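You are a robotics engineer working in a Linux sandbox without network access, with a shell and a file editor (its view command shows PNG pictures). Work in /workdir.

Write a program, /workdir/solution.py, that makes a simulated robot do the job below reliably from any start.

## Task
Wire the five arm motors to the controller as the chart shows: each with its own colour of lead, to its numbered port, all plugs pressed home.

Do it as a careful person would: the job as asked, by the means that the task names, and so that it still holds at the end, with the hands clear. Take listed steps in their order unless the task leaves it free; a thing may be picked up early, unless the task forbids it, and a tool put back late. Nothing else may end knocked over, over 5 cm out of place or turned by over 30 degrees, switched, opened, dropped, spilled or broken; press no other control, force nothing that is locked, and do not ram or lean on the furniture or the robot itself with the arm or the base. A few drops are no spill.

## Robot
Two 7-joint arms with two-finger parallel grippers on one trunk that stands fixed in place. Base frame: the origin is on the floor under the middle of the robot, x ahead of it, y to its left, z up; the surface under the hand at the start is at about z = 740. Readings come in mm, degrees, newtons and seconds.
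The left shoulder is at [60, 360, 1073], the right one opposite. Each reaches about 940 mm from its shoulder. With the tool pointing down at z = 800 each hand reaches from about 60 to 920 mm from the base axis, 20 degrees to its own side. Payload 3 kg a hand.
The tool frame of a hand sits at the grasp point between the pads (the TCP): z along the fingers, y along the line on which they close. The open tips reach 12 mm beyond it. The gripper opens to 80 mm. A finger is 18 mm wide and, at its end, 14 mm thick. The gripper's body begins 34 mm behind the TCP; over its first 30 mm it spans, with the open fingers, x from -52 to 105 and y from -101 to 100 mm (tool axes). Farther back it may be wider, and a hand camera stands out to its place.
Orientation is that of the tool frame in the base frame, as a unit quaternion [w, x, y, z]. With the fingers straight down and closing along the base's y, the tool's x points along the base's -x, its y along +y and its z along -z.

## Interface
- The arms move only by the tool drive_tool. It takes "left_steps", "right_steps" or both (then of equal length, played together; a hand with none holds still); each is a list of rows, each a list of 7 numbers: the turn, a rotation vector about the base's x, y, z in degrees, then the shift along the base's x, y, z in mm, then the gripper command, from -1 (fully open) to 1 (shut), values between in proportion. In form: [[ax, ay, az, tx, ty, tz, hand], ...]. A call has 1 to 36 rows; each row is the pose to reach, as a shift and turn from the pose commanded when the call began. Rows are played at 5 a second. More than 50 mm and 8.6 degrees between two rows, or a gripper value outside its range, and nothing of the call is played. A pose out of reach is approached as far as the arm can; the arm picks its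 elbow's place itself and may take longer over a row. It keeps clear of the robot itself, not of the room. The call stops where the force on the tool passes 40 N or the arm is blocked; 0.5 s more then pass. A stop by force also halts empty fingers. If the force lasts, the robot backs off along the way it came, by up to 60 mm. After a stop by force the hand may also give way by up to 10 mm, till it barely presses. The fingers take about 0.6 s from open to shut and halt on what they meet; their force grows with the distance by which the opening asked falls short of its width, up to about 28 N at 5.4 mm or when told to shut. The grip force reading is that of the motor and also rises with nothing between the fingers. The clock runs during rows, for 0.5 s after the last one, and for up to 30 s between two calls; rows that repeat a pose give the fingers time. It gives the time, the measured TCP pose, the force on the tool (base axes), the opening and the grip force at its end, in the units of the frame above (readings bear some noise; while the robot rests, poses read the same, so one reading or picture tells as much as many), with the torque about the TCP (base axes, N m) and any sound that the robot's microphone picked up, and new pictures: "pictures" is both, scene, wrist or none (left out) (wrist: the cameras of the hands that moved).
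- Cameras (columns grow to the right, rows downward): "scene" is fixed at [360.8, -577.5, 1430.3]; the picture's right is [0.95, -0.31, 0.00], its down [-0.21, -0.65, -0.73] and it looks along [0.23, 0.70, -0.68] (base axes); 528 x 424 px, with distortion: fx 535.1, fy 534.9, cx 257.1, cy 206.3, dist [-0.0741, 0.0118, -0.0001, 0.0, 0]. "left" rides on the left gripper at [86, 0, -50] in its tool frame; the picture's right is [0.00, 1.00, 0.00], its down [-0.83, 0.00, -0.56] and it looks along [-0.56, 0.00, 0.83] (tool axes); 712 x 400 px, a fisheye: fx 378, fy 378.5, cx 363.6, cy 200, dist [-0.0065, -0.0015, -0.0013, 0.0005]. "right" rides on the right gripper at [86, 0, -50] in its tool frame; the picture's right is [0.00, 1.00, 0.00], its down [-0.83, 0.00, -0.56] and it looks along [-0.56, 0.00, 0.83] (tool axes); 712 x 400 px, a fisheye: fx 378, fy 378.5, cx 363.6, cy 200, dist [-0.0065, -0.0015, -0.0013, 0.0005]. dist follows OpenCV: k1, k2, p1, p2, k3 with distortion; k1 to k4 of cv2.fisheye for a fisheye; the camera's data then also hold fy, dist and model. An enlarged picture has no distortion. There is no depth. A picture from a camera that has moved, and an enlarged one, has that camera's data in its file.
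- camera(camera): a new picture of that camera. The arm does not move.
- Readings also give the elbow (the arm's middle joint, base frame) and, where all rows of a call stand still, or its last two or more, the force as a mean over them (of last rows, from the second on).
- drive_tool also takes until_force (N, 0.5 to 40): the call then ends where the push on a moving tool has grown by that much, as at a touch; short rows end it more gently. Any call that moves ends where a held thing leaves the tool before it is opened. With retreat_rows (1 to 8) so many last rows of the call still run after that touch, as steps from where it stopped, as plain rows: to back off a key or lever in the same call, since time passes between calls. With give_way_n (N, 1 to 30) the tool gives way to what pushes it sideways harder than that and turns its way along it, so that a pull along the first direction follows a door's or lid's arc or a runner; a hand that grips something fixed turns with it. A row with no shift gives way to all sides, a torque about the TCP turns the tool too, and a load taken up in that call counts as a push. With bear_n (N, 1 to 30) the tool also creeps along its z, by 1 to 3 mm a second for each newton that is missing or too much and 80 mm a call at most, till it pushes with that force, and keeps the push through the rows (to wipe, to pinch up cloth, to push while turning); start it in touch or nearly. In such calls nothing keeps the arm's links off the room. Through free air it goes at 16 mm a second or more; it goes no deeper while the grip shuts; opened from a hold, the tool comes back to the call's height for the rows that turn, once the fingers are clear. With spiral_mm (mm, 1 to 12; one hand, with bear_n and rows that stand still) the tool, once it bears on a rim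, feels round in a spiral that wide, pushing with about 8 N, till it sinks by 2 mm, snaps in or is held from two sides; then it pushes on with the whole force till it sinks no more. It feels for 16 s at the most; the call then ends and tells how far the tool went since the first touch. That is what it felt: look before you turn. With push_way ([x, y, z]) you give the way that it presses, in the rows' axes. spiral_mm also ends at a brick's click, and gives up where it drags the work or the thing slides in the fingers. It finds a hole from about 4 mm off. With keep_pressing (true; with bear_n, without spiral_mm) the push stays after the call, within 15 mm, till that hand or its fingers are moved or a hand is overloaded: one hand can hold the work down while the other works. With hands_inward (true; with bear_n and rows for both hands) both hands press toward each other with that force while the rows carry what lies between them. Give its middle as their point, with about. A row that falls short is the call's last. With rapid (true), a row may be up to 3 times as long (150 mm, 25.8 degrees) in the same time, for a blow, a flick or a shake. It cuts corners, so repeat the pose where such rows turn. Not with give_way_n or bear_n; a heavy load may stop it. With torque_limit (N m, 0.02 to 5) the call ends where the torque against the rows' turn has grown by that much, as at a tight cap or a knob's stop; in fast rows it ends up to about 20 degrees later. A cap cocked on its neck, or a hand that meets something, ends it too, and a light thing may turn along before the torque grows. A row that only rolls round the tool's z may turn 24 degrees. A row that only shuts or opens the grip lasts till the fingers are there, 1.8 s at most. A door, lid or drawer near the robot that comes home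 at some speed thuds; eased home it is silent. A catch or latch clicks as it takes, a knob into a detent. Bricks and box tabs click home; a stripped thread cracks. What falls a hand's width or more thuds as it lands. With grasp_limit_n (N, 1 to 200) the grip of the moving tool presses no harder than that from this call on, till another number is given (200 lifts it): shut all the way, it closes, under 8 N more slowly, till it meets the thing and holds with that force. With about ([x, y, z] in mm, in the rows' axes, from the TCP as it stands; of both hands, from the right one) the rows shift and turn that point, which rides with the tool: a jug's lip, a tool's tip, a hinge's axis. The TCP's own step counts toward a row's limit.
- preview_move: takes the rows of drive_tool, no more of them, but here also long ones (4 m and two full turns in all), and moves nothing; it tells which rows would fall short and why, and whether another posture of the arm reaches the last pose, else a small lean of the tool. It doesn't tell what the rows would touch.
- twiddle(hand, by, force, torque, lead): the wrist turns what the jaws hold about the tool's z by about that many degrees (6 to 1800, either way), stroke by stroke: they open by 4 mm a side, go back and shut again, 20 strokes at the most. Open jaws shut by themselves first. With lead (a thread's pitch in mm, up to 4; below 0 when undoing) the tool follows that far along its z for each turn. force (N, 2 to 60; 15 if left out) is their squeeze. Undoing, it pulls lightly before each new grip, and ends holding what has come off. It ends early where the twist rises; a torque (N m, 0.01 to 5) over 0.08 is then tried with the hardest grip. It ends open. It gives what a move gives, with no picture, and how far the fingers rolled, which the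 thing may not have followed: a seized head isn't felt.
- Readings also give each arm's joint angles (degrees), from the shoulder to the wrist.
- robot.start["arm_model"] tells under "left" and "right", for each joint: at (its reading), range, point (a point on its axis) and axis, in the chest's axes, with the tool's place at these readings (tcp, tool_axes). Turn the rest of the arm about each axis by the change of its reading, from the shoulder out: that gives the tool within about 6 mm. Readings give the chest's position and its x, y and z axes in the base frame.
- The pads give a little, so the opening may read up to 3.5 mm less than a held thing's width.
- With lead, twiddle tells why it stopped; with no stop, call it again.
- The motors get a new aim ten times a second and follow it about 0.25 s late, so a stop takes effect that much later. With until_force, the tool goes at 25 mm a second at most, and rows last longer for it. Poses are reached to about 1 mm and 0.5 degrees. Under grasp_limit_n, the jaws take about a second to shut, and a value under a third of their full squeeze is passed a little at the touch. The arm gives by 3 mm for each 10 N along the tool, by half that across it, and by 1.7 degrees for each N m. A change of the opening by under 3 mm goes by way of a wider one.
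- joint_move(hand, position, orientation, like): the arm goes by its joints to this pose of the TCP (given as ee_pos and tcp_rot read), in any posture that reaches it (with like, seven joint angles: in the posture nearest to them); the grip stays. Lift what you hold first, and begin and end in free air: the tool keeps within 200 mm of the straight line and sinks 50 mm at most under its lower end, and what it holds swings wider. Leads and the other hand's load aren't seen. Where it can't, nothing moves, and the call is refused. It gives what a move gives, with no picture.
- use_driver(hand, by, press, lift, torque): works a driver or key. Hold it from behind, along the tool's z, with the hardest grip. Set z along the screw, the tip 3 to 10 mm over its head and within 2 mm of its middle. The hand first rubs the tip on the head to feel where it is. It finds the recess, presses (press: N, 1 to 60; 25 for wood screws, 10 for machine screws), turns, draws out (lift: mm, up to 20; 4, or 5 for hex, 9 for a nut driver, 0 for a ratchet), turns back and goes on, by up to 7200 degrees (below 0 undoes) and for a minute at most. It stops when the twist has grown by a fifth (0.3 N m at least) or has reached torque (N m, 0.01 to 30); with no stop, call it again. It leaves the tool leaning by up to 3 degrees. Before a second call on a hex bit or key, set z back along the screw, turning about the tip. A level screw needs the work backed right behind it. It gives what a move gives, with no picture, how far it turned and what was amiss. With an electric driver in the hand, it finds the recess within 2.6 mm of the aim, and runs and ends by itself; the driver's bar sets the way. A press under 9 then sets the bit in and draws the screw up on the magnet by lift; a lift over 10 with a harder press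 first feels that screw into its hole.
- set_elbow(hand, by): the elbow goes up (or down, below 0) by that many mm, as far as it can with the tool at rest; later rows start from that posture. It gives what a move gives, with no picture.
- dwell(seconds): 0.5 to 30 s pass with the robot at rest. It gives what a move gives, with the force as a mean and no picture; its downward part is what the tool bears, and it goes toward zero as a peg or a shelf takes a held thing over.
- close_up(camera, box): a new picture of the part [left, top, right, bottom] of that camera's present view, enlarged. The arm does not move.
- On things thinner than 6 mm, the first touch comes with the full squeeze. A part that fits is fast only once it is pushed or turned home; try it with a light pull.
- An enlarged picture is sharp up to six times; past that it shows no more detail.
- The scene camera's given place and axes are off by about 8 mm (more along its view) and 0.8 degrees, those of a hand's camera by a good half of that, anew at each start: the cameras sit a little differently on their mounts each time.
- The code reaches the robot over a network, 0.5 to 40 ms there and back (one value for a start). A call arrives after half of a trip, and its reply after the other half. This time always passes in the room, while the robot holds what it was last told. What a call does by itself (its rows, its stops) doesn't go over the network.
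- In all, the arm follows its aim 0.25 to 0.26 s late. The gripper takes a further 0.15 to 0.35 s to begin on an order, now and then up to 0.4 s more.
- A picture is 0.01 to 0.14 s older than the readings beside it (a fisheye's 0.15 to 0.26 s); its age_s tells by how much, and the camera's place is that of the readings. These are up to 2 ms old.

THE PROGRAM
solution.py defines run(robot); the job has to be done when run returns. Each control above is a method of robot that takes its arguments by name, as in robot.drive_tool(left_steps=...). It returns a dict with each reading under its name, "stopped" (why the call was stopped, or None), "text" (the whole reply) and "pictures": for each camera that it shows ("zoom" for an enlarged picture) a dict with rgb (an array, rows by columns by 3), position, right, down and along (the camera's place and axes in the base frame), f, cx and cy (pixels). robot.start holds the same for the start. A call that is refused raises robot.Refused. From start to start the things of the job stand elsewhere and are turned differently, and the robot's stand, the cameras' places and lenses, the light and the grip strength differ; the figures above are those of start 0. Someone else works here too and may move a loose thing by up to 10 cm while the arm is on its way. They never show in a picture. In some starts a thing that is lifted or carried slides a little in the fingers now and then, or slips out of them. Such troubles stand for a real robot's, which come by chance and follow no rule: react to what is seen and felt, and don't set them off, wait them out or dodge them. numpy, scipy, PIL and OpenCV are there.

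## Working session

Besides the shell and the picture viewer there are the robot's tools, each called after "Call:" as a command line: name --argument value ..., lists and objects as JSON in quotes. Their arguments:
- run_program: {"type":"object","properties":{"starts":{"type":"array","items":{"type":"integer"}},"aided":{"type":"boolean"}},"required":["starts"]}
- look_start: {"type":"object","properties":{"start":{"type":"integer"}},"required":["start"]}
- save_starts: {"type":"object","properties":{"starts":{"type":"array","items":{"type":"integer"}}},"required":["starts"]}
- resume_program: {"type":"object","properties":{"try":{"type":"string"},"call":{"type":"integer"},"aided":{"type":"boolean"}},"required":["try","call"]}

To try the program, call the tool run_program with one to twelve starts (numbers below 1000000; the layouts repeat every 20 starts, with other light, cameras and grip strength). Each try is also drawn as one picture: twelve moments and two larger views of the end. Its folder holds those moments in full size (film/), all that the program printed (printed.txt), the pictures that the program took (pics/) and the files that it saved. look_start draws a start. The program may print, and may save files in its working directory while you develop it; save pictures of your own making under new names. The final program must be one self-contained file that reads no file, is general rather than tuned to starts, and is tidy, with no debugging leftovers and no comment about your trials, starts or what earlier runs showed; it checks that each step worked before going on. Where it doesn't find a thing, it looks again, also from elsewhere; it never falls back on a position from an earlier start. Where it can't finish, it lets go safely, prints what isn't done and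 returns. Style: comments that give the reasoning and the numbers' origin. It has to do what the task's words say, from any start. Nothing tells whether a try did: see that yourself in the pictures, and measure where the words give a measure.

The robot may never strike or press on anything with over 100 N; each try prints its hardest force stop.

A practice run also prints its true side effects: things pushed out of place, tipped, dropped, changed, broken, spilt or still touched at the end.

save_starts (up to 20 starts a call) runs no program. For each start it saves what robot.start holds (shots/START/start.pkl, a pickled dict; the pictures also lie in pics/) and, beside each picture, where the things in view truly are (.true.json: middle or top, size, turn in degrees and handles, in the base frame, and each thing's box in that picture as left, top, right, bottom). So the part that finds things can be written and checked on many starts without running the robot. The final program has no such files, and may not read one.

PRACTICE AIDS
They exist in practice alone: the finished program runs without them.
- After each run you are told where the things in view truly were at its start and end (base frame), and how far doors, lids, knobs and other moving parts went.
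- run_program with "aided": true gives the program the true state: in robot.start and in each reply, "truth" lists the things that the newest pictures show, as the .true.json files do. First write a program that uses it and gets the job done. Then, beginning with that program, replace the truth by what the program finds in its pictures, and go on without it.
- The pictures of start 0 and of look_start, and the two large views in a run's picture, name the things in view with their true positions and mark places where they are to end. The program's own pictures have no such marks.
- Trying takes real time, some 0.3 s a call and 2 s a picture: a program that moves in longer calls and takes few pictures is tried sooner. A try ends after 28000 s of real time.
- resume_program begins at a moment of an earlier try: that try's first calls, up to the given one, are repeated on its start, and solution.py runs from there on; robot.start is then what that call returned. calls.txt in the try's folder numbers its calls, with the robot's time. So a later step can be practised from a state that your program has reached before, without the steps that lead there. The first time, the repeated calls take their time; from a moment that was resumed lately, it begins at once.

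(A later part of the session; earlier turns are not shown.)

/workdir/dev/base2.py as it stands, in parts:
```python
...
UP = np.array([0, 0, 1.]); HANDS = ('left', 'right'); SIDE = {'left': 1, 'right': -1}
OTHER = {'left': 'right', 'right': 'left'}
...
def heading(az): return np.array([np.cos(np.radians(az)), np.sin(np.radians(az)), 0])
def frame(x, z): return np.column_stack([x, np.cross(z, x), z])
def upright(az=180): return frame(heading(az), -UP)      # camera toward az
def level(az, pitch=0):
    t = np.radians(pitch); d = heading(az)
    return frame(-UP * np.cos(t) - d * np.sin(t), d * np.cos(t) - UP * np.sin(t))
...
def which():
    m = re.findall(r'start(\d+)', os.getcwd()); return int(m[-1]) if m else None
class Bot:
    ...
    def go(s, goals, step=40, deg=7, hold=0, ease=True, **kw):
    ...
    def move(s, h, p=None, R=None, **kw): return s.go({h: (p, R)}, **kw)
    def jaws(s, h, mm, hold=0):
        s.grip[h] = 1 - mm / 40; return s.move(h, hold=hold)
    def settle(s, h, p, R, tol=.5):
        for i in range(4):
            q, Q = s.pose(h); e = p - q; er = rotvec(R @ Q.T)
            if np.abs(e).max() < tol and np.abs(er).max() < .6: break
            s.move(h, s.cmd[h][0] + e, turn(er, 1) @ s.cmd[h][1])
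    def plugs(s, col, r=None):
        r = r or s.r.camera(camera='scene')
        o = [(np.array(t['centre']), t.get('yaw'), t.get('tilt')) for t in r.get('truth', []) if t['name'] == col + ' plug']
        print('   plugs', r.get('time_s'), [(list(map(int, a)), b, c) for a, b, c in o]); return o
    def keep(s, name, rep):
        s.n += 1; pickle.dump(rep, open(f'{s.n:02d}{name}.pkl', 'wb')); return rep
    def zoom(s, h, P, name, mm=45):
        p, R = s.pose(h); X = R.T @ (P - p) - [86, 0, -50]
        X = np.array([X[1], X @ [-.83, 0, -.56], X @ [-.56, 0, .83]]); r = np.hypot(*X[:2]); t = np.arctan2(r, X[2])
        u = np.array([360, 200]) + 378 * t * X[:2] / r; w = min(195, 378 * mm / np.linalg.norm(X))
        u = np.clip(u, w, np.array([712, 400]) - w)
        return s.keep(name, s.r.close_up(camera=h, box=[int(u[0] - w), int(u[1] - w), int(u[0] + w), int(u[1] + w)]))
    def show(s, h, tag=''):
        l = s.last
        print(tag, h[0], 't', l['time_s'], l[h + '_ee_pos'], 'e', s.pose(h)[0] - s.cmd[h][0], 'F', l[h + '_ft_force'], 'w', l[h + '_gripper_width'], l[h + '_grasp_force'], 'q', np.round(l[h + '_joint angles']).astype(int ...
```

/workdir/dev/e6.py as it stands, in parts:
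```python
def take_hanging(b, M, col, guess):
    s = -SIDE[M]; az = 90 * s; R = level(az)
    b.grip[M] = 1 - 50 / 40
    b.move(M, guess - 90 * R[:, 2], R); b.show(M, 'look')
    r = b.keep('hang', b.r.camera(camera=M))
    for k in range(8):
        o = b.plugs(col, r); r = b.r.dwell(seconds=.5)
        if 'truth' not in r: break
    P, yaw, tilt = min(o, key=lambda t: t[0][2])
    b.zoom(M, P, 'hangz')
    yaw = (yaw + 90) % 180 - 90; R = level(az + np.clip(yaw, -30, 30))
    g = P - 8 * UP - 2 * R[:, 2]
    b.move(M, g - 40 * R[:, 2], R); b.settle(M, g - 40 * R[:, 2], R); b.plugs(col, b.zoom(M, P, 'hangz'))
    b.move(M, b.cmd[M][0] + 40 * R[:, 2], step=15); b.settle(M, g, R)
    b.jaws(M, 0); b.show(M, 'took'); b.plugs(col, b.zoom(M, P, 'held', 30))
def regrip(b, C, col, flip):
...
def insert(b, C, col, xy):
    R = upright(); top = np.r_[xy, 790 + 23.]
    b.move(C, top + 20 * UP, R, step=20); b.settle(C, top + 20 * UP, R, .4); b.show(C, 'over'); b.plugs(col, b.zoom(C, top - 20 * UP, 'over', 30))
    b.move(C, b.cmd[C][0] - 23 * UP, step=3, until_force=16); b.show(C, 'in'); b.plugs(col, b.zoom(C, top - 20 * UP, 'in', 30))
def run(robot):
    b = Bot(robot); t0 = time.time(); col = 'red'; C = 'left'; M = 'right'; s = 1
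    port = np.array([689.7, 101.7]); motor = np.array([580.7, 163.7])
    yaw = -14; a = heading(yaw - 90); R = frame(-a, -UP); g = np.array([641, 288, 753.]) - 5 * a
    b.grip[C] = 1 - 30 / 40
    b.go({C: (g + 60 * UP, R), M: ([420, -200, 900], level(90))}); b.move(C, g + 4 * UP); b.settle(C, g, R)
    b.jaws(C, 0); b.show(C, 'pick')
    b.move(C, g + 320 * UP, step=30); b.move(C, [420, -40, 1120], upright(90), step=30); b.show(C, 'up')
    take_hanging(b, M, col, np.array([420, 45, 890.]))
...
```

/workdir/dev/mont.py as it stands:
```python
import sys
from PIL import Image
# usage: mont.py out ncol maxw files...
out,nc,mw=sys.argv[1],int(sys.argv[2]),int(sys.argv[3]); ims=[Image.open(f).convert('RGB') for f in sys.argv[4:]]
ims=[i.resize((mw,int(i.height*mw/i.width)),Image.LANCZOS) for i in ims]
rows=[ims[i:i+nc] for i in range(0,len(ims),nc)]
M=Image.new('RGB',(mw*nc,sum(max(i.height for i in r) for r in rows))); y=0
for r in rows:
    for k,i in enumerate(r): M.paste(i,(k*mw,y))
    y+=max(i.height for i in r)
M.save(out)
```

View /workdir/m.png

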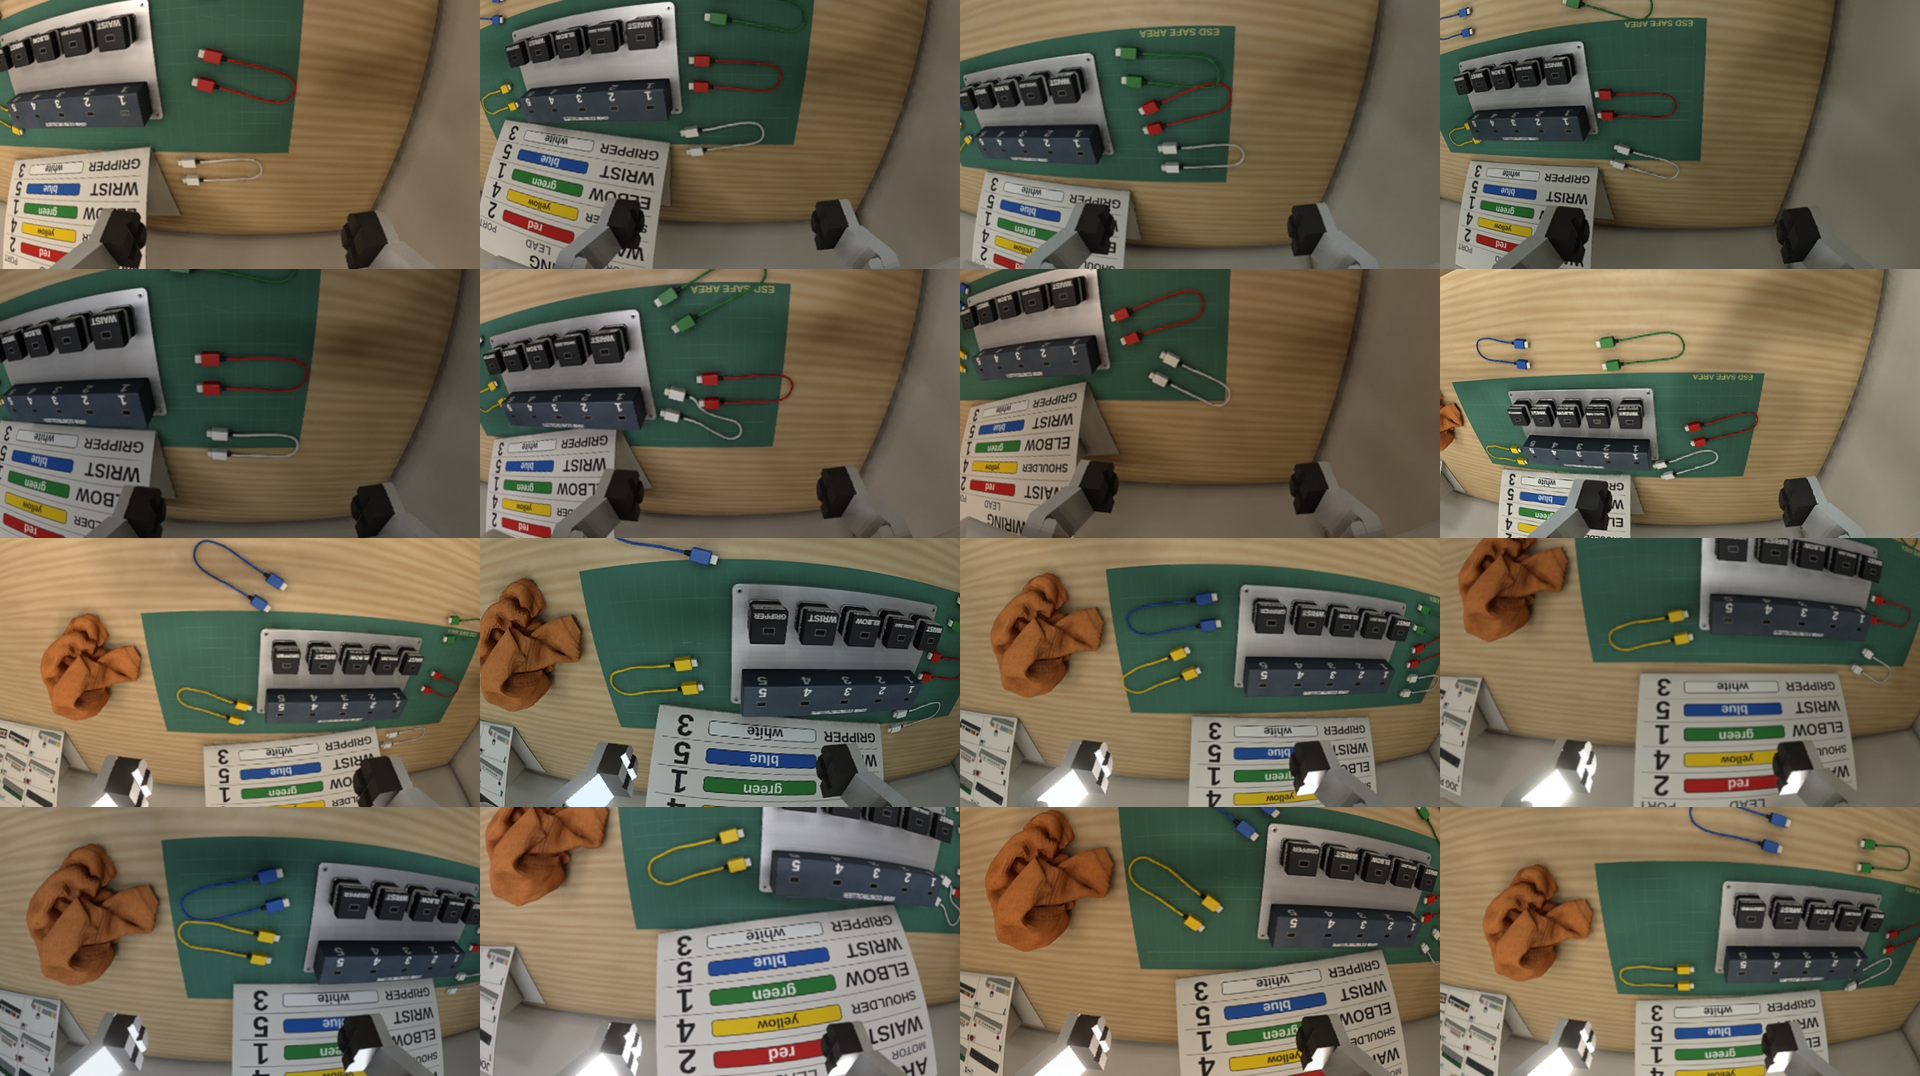

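```bash
cd /workdir; sed -n 48,58p runs/008_start0/calls.txt; python - <<'EOF'
s=open('dev/e6.py').read()
s=s[:s.index('def run(robot)')]
s+='''
def rest(b):
    t0 = time.time(); col = 'red'; C = 'left'; M = 'right'; s = 1
    port = np.array([689.7, 101.7]); motor = np.array([580.7, 163.7])
    b.move(C, [470, -30, 1070], upright(145), step=25)
    take_hanging(b, M, col, np.array([430, 0, 890.])); print(time.time() - t0)
    wait = np.r_[port, 880] - 165 * heading(25)
    b.go({C: (np.r_[port, 980], upright()), M: (wait + [0, 0, 40], level(55, 35))}, step=25); b.show(M, 'wait')
    b.go({C: (np.r_[port, 870], upright()), M: (wait, None)}, step=25); b.show(M, 'wait')
    b.keep('wait', b.r.camera(camera='scene')); b.keep('wait', b.r.camera(camera=M))
    insert(b, C, col, port); print(time.time() - t0)
    b.jaws(C, 30); b.move(C, np.r_[port, 1000], step=25); b.show(C, 'left')
    b.keep('one', b.r.camera(camera='scene'))
    regrip(b, C, col, -1); print(time.time() - t0)
    b.move(M, [430, -180, 950], level(90, 35))
    b.move(C, np.r_[motor, 880], upright(), step=25)
    insert(b, C, col, motor)
    b.jaws(C, 30); b.move(C, np.r_[motor, 1000], step=25); b.plugs(col)
    print(time.time() - t0)
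def collect(b):
    t0 = time.time(); T = {}
    def note(r):
        for t in r['truth']:
            if 'plug' in t['name']:
                L = [u for u in T.get(t['name'], []) if np.linalg.norm(np.subtract(u['centre'], t['centre'])) > 10]; T[t['name']] = L + [t]
        return r
    note(b.r.start)
    b.go({h: ([640, 400 * SIDE[h], 1080], upright(90 * SIDE[h])) for h in HANDS})
    for h in HANDS: note(b.keep('survey', b.r.camera(camera=h)))
    for k, col in enumerate(['white', 'green', 'yellow', 'blue']):
        t = min(T[col + ' plug'], key=lambda t: t['centre'][0]); P = np.array(t['centre'])
        C = 'left' if P[1] > 0 else 'right'; M = OTHER[C]; s = SIDE[C]
        far = P[0] > 830; th = np.radians(45 if far else 20)
        a = heading(t['yaw'] - 90 * s + (25 if far else 0)); z = a * np.sin(th) - UP * np.cos(th); R = frame((1 if far else -1) * (a * np.cos(th) + UP * np.sin(th)), z)
        g = np.r_[(P - 4 * a)[:2], 755.5]; b.grip[C] = 1 - 34 / 40; b.grip[M] = -.25
        b.go({C: (g + 70 * UP, R), M: ([420, -s * 130, 900], level(90 * s))}); b.show(C, col)
        b.keep(col + '_table', b.r.camera(camera=C))
        b.move(C, g + 3 * UP); b.settle(C, g, R, 1); b.jaws(C, 0); b.show(C, 'pick')
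        b.move(C, g + 320 * UP); b.move(C, [420, -s * 50, 1120], upright(90 * s * (-1 if far else 1)))
        P = min(b.plugs(col, b.keep(col + '_hang', b.r.camera(camera=M))), key=lambda t: t[0][2])[0]
        b.zoom(M, P, col + '_hangz')
        b.move(M, P - 8 * UP - 45 * heading(90 * s + 25), level(90 * s + 25)); b.show(M); b.plugs(col, b.zoom(M, P, col + '_hangz'))
        b.move(M, [420, -s * 250, 950], level(90 * s))
        b.move(C, [340 + 60 * (k % 2), s * (60 + 150 * (k % 2)), 900]); b.move(C, [340 + 60 * (k % 2), s * (200 + 150 * (k % 2)), 775]); b.jaws(C, 50)
        b.move(C, [380, s * 300, 1000]); b.keep('laid', b.r.camera(camera=C)); print(time.time() - t0, b.last['time_s'])
def run(robot):
    print(time.strftime('%T')); b = Bot(robot); (rest if which() == 0 else collect)(b); print(time.strftime('%T'))
'''
s=s.replace('for k in range(8):','for k in range(1):')
open('dev/e7.py','w').write(s)
EOF
cat dev/base2.py dev/e7.py > solution.py
```

```text
48 56.0 s close_up
49 56.1 s close_up
50 58.4 s drive_tool
51 60.2 s drive_tool
52 60.2 s camera
53 61.2 s dwell
54 62.2 s dwell
55 63.3 s dwell
56 64.3 s dwell
57 65.3 s dwell
58 66.3 s dwell
```

Call:
resume_program --try "008_start0" --call 50 --aided true

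```text
start 0: the program ran to its end; ended at 122 s after 59 calls; force stops 0; side effects: red motor lead is still touched; picture: runs/009_start0/film.png
truly, at the start (base frame, mm): red motor lead middle [683.0, 361.0, 743.0]; red plug middle [641.0, 288.0, 746.0], turned -14.0 degrees; red plug middle [684.0, 277.0, 746.0], turned -15.0 degrees; yellow motor lead middle [700.0, -257.0, 743.0]; yellow plug middle [644.0, -192.0, 746.0], turned 26.0 degrees; yellow plug middle [684.0, -173.0, 746.0], turned 26.0 degrees; green motor lead middle [502.0, 362.0, 743.0]; green plug middle [510.0, 278.0, 746.0], turned 21.0 degrees; green plug middle [551.0, 293.0, 746.0], turned 20.0 degrees; blue motor lead middle [529.0, -159.0, 743.0]; blue plug middle [465.0, -104.0, 746.0], turned 35.0 degrees; blue plug middle [501.0, -79.0, 746.0], turned 35.0 degrees; white motor lead middle [779.0, 315.0, 743.0]; white plug middle [777.0, 230.0, 746.0], turned 14.0 degrees; white plug middle [820.0, 241.0, 746.0], turned 14.0 degrees; wiring chart middle [859.0, -21.0, 873.0], turned -90.0 degrees
truly, at the end (base frame, mm): red motor lead middle [611.0, 132.0, 950.0]; red plug middle [574.0, 181.0, 958.0], turned -119.0 degrees; red plug middle [608.0, 129.0, 834.0], turned -41.0 degrees; yellow motor lead middle [700.0, -257.0, 743.0]; yellow plug middle [644.0, -192.0, 746.0], turned 26.0 degrees; yellow plug middle [684.0, -173.0, 746.0], turned 26.0 degrees; green motor lead middle [502.0, 362.0, 743.0]; green plug middle [510.0, 278.0, 746.0], turned 21.0 degrees; green plug middle [551.0, 293.0, 746.0], turned 20.0 degrees; blue motor lead middle [529.0, -159.0, 743.0]; blue plug middle [465.0, -104.0, 746.0], turned 35.0 degrees; blue plug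 middle [501.0, -79.0, 746.0], turned 35.0 degrees; white motor lead middle [779.0, 315.0, 743.0]; white plug middle [777.0, 230.0, 746.0], turned 14.0 degrees; white plug middle [820.0, 241.0, 746.0], turned 14.0 degrees; wiring chart middle [859.0, -21.0, 873.0], turned -90.0 degrees
[431.4, -88.9, 891.4] e [1.4 1.1 1.4] F [-0.2, 0.0, 0.1] w 50.2 0.0 q [  39   25  -28  146  105   99 -166]
   plugs None [([447, 5, 877], -13.0, 19), ([469, -30, 1056], -125.0, 2)]
   plugs None [([447, 5, 877], -13.0, 19), ([469, -30, 1056], -125.0, 2)]
took r t 73.4 [447.3, 3.2, 869.8] e [ 1.2  2.  -0.6] F [0.0, 0.6, 0.2] w 16.3 27.3 q [  46   28  -18  144  134   89 -168]
   plugs None [([448, 5, 876], -14.0, 19), ([469, -30, 1056], -125.0, 2)]
39.11695647239685
wait r t 76.8 [542.4, 34.3, 919.2] e [ 2.2  2.3 -0.8] F [0.1, -0.1, 0.3] w 16.3 27.9 q [  55   20  -15  122  137   22 -144]
wait r t 78.9 [541.3, 34.2, 879.5] e [ 1.1  2.2 -0.5] F [0.1, 0.5, 0.8] w 16.3 28.2 q [  56   24  -16  122  142   26 -148]
over l t 83.5 [689.9, 102.4, 833.4] e [-0.5  0.8 -0.3] F [0.1, 0.5, -0.7] w 16.3 28.5 q [14 41  9 96 -8 43 27]
   plugs None [([544, 39, 884], -36.0, 16), ([691, 102, 819], -90.0, 2)]
in l t 86.2 [688.9, 101.8, 815.3] e [-1.5  0.2  4.6] F [-3.1, 1.4, 8.0] w 16.3 28.1 q [15 42  9 96 -8 42 27]
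   plugs None [([544, 38, 884], -36.0, 16), ([689, 102, 800], -90.0, 2)]
88.32782554626465
left l t 91.1 [687.6, 102.5, 1000.2] e [-2.1  0.8  0.2] F [1.1, -0.3, 0.0] w 30.4 0.0 q [13 26 10 93 -5 61 25]
pre l t 96.5 [572.2, 78.9, 955.3] e [-0.6  0.5 -0.3] F [0.5, -0.1, 0.0] w 34.2 0.0 q [  8  20  12 112  34  63  57]
   plugs None [([544, 38, 884], -36.0, 16), ([617, 79, 758], 46.0, 73)]
at l t 103.1 [549.4, 46.1, 898.3] e [-0.8  1.5  0.4] F [-0.3, -0.1, 0.0] w 34.2 0.1 q [ 11  24  14 115  36  54  55]
both l t 104.2 [549.5, 46.1, 898.3] e [-0.7  1.5  0.4] F [-0.1, 0.1, 0.0] w 16.4 27.9 q [ 11  24  14 115  36  54  55]
 r t 104.2 [541.2, 34.4, 879.7] e [ 1.   2.4 -0.3] F [-0.8, -0.1, -0.3] w 16.4 28.3 q [  56   24  -16  122  142   26 -148]
   plugs None [([544, 38, 884], -36.0, 16), ([617, 80, 758], 40.0, 77)]
146.25545573234558
over l t 115.2 [580.5, 163.5, 832.8] e [-1.3  0.1  0.6] F [0.1, 0.6, -0.5] w 16.4 28.0 q [ 14  24   6 126  -5  30  24]
   plugs None [([581, 164, 816], -90.0, 19), ([618, 91, 756], -45.0, 90)]
   NOTE ["stopped in row 9 (left hand): the force on the tool changed by as much as was asked; the commanded pose now lies on the row's line, as far along as the tool got"]
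in l t 117.5 [581.8, 164.1, 823.0] e [0. 0. 0.] F [-0.8, 0.4, 1.8] w 16.4 27.9 q [ 14  25   6 126  -5  29  24]
   plugs None [([583, 164, 806], -90.0, 19), ([617, 92, 756], -46.0, 90)]
   plugs None [([574, 181, 958], -119.0, 22), ([608, 129, 834], -41.0, 42)]
190.6934154033661
18:47:21
```

Call:
run_program --starts '[3]' --aided true

```text
start 3: the program ran to its end; ended at 97 s after 78 calls; force stops 3, the hardest at 40 N; side effects: blue motor lead a on the floor; blue motor lead b on the floor; picture: runs/010_start3/film.png
truly, at the start (base frame, mm): red motor lead middle [720.0, 259.0, 743.0]; red plug middle [676.0, 186.0, 746.0], turned -16.0 degrees; red plug middle [718.0, 174.0, 746.0], turned -16.0 degrees; yellow motor lead middle [749.0, -336.0, 743.0]; yellow plug middle [756.0, -251.0, 746.0], turned -20.0 degrees; yellow plug middle [797.0, -266.0, 746.0], turned -20.0 degrees; green motor lead middle [553.0, 262.0, 743.0]; green plug middle [540.0, 178.0, 746.0], turned 6.0 degrees; green plug middle [583.0, 183.0, 746.0], turned 6.0 degrees; blue motor lead middle [482.0, -284.0, 743.0]; blue plug middle [507.0, -203.0, 746.0], turned -32.0 degrees; blue plug middle [545.0, -227.0, 746.0], turned -32.0 degrees; white motor lead middle [884.0, 216.0, 743.0]; white plug middle [865.0, 133.0, 746.0], turned 3.0 degrees; white plug middle [909.0, 135.0, 746.0], turned 2.0 degrees
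truly, at the end (base frame, mm): red motor lead middle [720.0, 259.0, 743.0]; red plug middle [676.0, 186.0, 746.0], turned -16.0 degrees; red plug middle [718.0, 174.0, 746.0], turned -16.0 degrees; yellow motor lead middle [370.0, -259.0, 745.0]; yellow plug middle [338.0, -195.0, 747.0], turned 2.0 degrees; yellow plug middle [353.0, -172.0, 746.0], turned 25.0 degrees; green motor lead middle [553.0, 262.0, 743.0]; green plug middle [540.0, 178.0, 746.0], turned 6.0 degrees; green plug middle [583.0, 183.0, 746.0], turned 6.0 degrees; blue motor lead middle [293.0, -332.0, 752.0]; blue plug middle [248.0, -401.0, 745.0], turned 110.0 degrees; blue plug middle [215.0, -280.0, 694.0], turned 70.0 degrees; white motor lead middle [810.0, 169.0, 743.0]; white plug middle [836.0, 85.0, 746.0], turned 37.0 degrees; white plug middle [899.0, 140.0, 746.0], turned 59.0 degrees; wiring chart middle [957.0, -125.0, 873.0], turned -82.0 degrees
m leant on something, up to 44 N', 'hardest press of base, trunk or arm so far: 48 N', 'stops so far: 24, the hardest at 40 N', 'stopped in row 2 (left hand): the arm was blocked (forearm on something outside); the commanded pose is now the measured one']
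blue r t 73.1 [381.2, -299.7, 998.5] e [0. 0. 0.] F [-0.7, -0.3, -0.1] w 34.0 0.1 q [ 34 -38 -25 163 -18  54 -66]
   NOTE ['hardest press of base, trunk or arm so far: 48 N', 'stops so far: 24, the hardest at 40 N']
   NOTE ['hardest press of base, trunk or arm so far: 48 N', 'stops so far: 24, the hardest at 40 N']
   NOTE ['hardest press of base, trunk or arm so far: 48 N', 'stops so far: 24, the hardest at 40 N']
pick r t 80.0 [505.5, -206.6, 756.1] e [-0.1 -0.7  1. ] F [-0.3, -0.5, 0.5] w 16.1 32.1 q [   2   30   23  136   86    1 -124]
   NOTE ['hardest press of base, trunk or arm so far: 48 N', 'stops so far: 24, the hardest at 40 N']
   NOTE ['hardest press of base, trunk or arm so far: 48 N', 'stops so far: 24, the hardest at 40 N']
   plugs None [([421, 48, 1111], 0.0, 70), ([442, 13, 895], -143.0, 17)]
   NOTE ['the left upper arm leant on something, up to 20 N', 'hardest press of base, trunk or arm so far: 48 N', 'stops so far: 25, the hardest at 40 N', 'stopped in row 4 (left hand): the arm was blocked (upper arm on something outside); the commanded pose is now the measured one']
 l t 87.5 [757.1, 27.6, 895.0] e [0. 0. 0.] F [-0.5, 0.3, 0.5] w 50.1 0.0 q [ -31   82   72   89  -62   32 -173]
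   plugs None [([421, 48, 1110], 0.0, 70), ([435, -14, 890], -150.0, 9)]
   NOTE ['the left forearm leant on something, up to 26 N', 'hardest press of base, trunk or arm so far: 48 N', 'stops so far: 26, the hardest at 40 N', 'stopped in row 3 (left hand): the arm was blocked (upper arm on something outside); the commanded pose is now the measured one']
   NOTE ['the left upper arm leant on something, up to 15 N', 'hardest press of base, trunk or arm so far: 48 N', 'stops so far: 26, the hardest at 40 N']
   NOTE ['the left upper arm leant on something, up to 13 N', 'hardest press of base, trunk or arm so far: 48 N', 'stops so far: 26, the hardest at 40 N']
   NOTE ['the left upper arm leant on something, up to 5 N', 'hardest press of base, trunk or arm so far: 48 N', 'stops so far: 26, the hardest at 40 N']
   NOTE ['the left upper arm leant on something, up to 17 N', 'heard: thud', 'hardest press of base, trunk or arm so far: 48 N', 'stops so far: 26, the hardest at 40 N']
203.3117744922638 97.3
18:51:50
```

```bash
cd /workdir; head -3 runs/009_start0/printed.txt; grep -v "NOTE \['hardest" runs/010_start3/printed.txt | cut -c1-260 | head -40;  python dev/mont.py m.png 4 450 $(ls runs/009_start0/pics/*.png | tail -n +4)
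```

```text
18:44:10
look r t 62.0 [431.4, -88.9, 891.4] e [1.4 1.1 1.4] F [-0.2, 0.0, 0.1] w 50.2 0.0 q [  39   25  -28  146  105   99 -166]
   plugs None [([447, 5, 877], -13.0, 19), ([469, -30, 1056], -125.0, 2)]
18:48:26
   NOTE ['the left forearm leant on something, up to 33 N', 'stops so far: 1', 'stopped in row 22 (left hand): the arm was blocked; the commanded pose is now the measured one']
white l t 8.6 [814.8, 191.8, 881.4] e [0. 0. 0.] F [0.3, 0.0, -0.1] w 34.0 0.1 q [ -26   55   42   95  -20   10 -195]
   NOTE ['the left forearm leant on something, up to 12 N', 'stops so far: 1']
   NOTE ['stops so far: 1']
   NOTE ['stops so far: 1']
   NOTE ['stops so far: 1']
   NOTE ['stops so far: 1']
   NOTE ['stops so far: 1']
pick l t 16.1 [855.0, 134.5, 759.3] e [-19.4  -4.5  14.6] F [-0.5, 0.5, -0.7] w 15.7 32.6 q [ -26   98   69   63  -64   28 -209]
   NOTE ['the left forearm leant on something, up to 17 N', 'stops so far: 2', 'stopped in row 8 (left hand): the arm was blocked; the commanded pose is now the measured one']
   NOTE ['the left forearm leant on something, up to 21 N', 'stops so far: 3', 'stopped in row 2 (left hand): the arm was blocked; the commanded pose is now the measured one']
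   plugs None [([856, 112, 902], 38.0, 91), ([909, 139, 753], 108.0, 61)]
   NOTE ['the left forearm leant on something, up to 29 N', 'stops so far: 4, the hardest at 40 N', 'stopped in row 8 (right hand): the force on the tool passed its limit at 40 N (the readings are from after the stop); the commanded pose is now the measured on
 r t 20.9 [601.9, -100.0, 879.9] e [0. 0. 0.] F [0.1, -0.3, -0.9] w 49.8 0.0 q [   6   36    2  112   82   78 -146]
   plugs None [([856, 111, 901], 38.0, 91), ([909, 139, 753], 109.0, 62)]
   NOTE ['the left forearm leant on something, up to 10 N', 'stops so far: 4, the hardest at 40 N']
   NOTE ['the left forearm leant on something, up to 37 N', 'hardest press of base, trunk or arm so far: 33 N', 'stops so far: 5, the hardest at 40 N', 'stopped in row 2 (left hand): the arm was blocked (forearm on something outside); the commanded pose is now
   NOTE ['the left forearm leant on something, up to 36 N', 'hardest press of base, trunk or arm so far: 33 N', 'stops so far: 6, the hardest at 40 N', 'stopped in row 2 (left hand): the arm was blocked (forearm on something outside); the commanded pose is now
   NOTE ['the left forearm leant on something, up to 19 N', 'heard: thud', 'hardest press of base, trunk or arm so far: 33 N', 'stops so far: 6, the hardest at 40 N']
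   NOTE ['the left forearm leant on something, up to 34 N', 'hardest press of base, trunk or arm so far: 33 N', 'stops so far: 7, the hardest at 40 N', 'stopped in row 2 (left hand): the arm was blocked (forearm on something outside); the commanded pose is now
54.07508134841919 26.9
   NOTE ['the left forearm leant on something, up to 38 N', 'hardest press of base, trunk or arm so far: 35 N', 'stops so far: 8, the hardest at 40 N', 'stopped in row 2 (left hand): the arm was blocked (forearm on something outside); the commanded pose is now
green l t 28.6 [834.2, 101.0, 909.1] e [0. 0. 0.] F [0.4, 0.2, 0.6] w 33.7 0.1 q [ -30   81   71   78  -62   32 -196]
   NOTE ['the left forearm leant on something, up to 37 N', 'hardest press of base, trunk or arm so far: 35 N', 'stops so far: 9, the hardest at 40 N', 'stopped in row 3 (left hand): the arm was blocked (forearm on something outside); the commanded pose is now
   NOTE ['the left forearm leant on something, up to 29 N', 'hardest press of base, trunk or arm so far: 35 N', 'stops so far: 10, the hardest at 40 N', 'stopped in row 2 (left hand): the arm was blocked; the commanded pose is now the measured one']
   NOTE ['the left forearm leant on something, up to 51 N', 'hardest press of base, trunk or arm so far: 45 N', 'stops so far: 11, the hardest at 40 N', 'stopped in row 2 (left hand): the arm was blocked (forearm on something outside); the commanded pose is no
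   NOTE ['the left forearm leant on something, up to 33 N', 'hardest press of base, trunk or arm so far: 45 N', 'stops so far: 12, the hardest at 40 N', 'stopped in row 3 (left hand): the arm was blocked (forearm on something outside); the commanded pose is no
   NOTE ['the left forearm leant on something, up to 37 N', 'hardest press of base, trunk or arm so far: 45 N', 'stops so far: 13, the hardest at 40 N', 'stopped in row 2 (left hand): the arm was blocked (forearm on something outside); the commanded pose is no
   NOTE ['the left forearm leant on something, up to 10 N', 'hardest press of base, trunk or arm so far: 45 N', 'stops so far: 13, the hardest at 40 N']
pick l t 34.3 [814.6, 91.9, 898.7] e [-0.3 -0.1 -0.2] F [-0.6, -0.6, 0.2] w 0.0 24.9 q [ -32   80   69   83  -62   30 -190]
   NOTE ['the left forearm leant on something, up to 36 N', 'hardest press of base, trunk or arm so far: 45 N', 'stops so far: 14, the hardest at 40 N', 'stopped in row 2 (left hand): the arm was blocked (forearm on something outside); the commanded pose is no
   NOTE ['the left forearm leant on something, up to 25 N', 'hardest press of base, trunk or arm so far: 45 N', 'stops so far: 15, the hardest at 40 N', 'stopped in row 2 (left hand): the arm was blocked; the commanded pose is now the measured one']
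   plugs None [([540, 178, 746], 6.0, 90), ([583, 183, 746], 6.0, 90)]
   NOTE ['the left forearm leant on something, up to 9 N', 'hardest press of base, trunk or arm so far: 45 N', 'stops so far: 16, the hardest at 40 N', 'stopped in row 9 (right hand): the force on the tool passed its limit at 40 N (the readings are from after 
 r t 38.2 [485.7, -65.5, 848.8] e [0. 0. 0.] F [1.2, -0.5, 0.7] w 49.8 0.0 q [   4   38    7  125   86   86 -162]
   plugs None [([540, 178, 746], 6.0, 90), ([583, 183, 746], 6.0, 90)]
   NOTE ['the left forearm leant on something, up to 25 N', 'hardest press of base, trunk or arm so far: 45 N', 'stops so far: 17, the hardest at 40 N', 'stopped in row 2 (left hand): the arm was blocked; the commanded pose is now the measured one']
   NOTE ['the left forearm leant on something, up to 31 N', 'hardest press of base, trunk or arm so far: 45 N', 'stops so far: 18, the hardest at 40 N', 'stopped in row 2 (left hand): the arm was blocked; the commanded pose is now the measured one']
   NOTE ['the left forearm leant on something, up to 15 N', 'hardest press of base, trunk or arm so far: 45 N', 'stops so far: 18, the hardest at 40 N']
```

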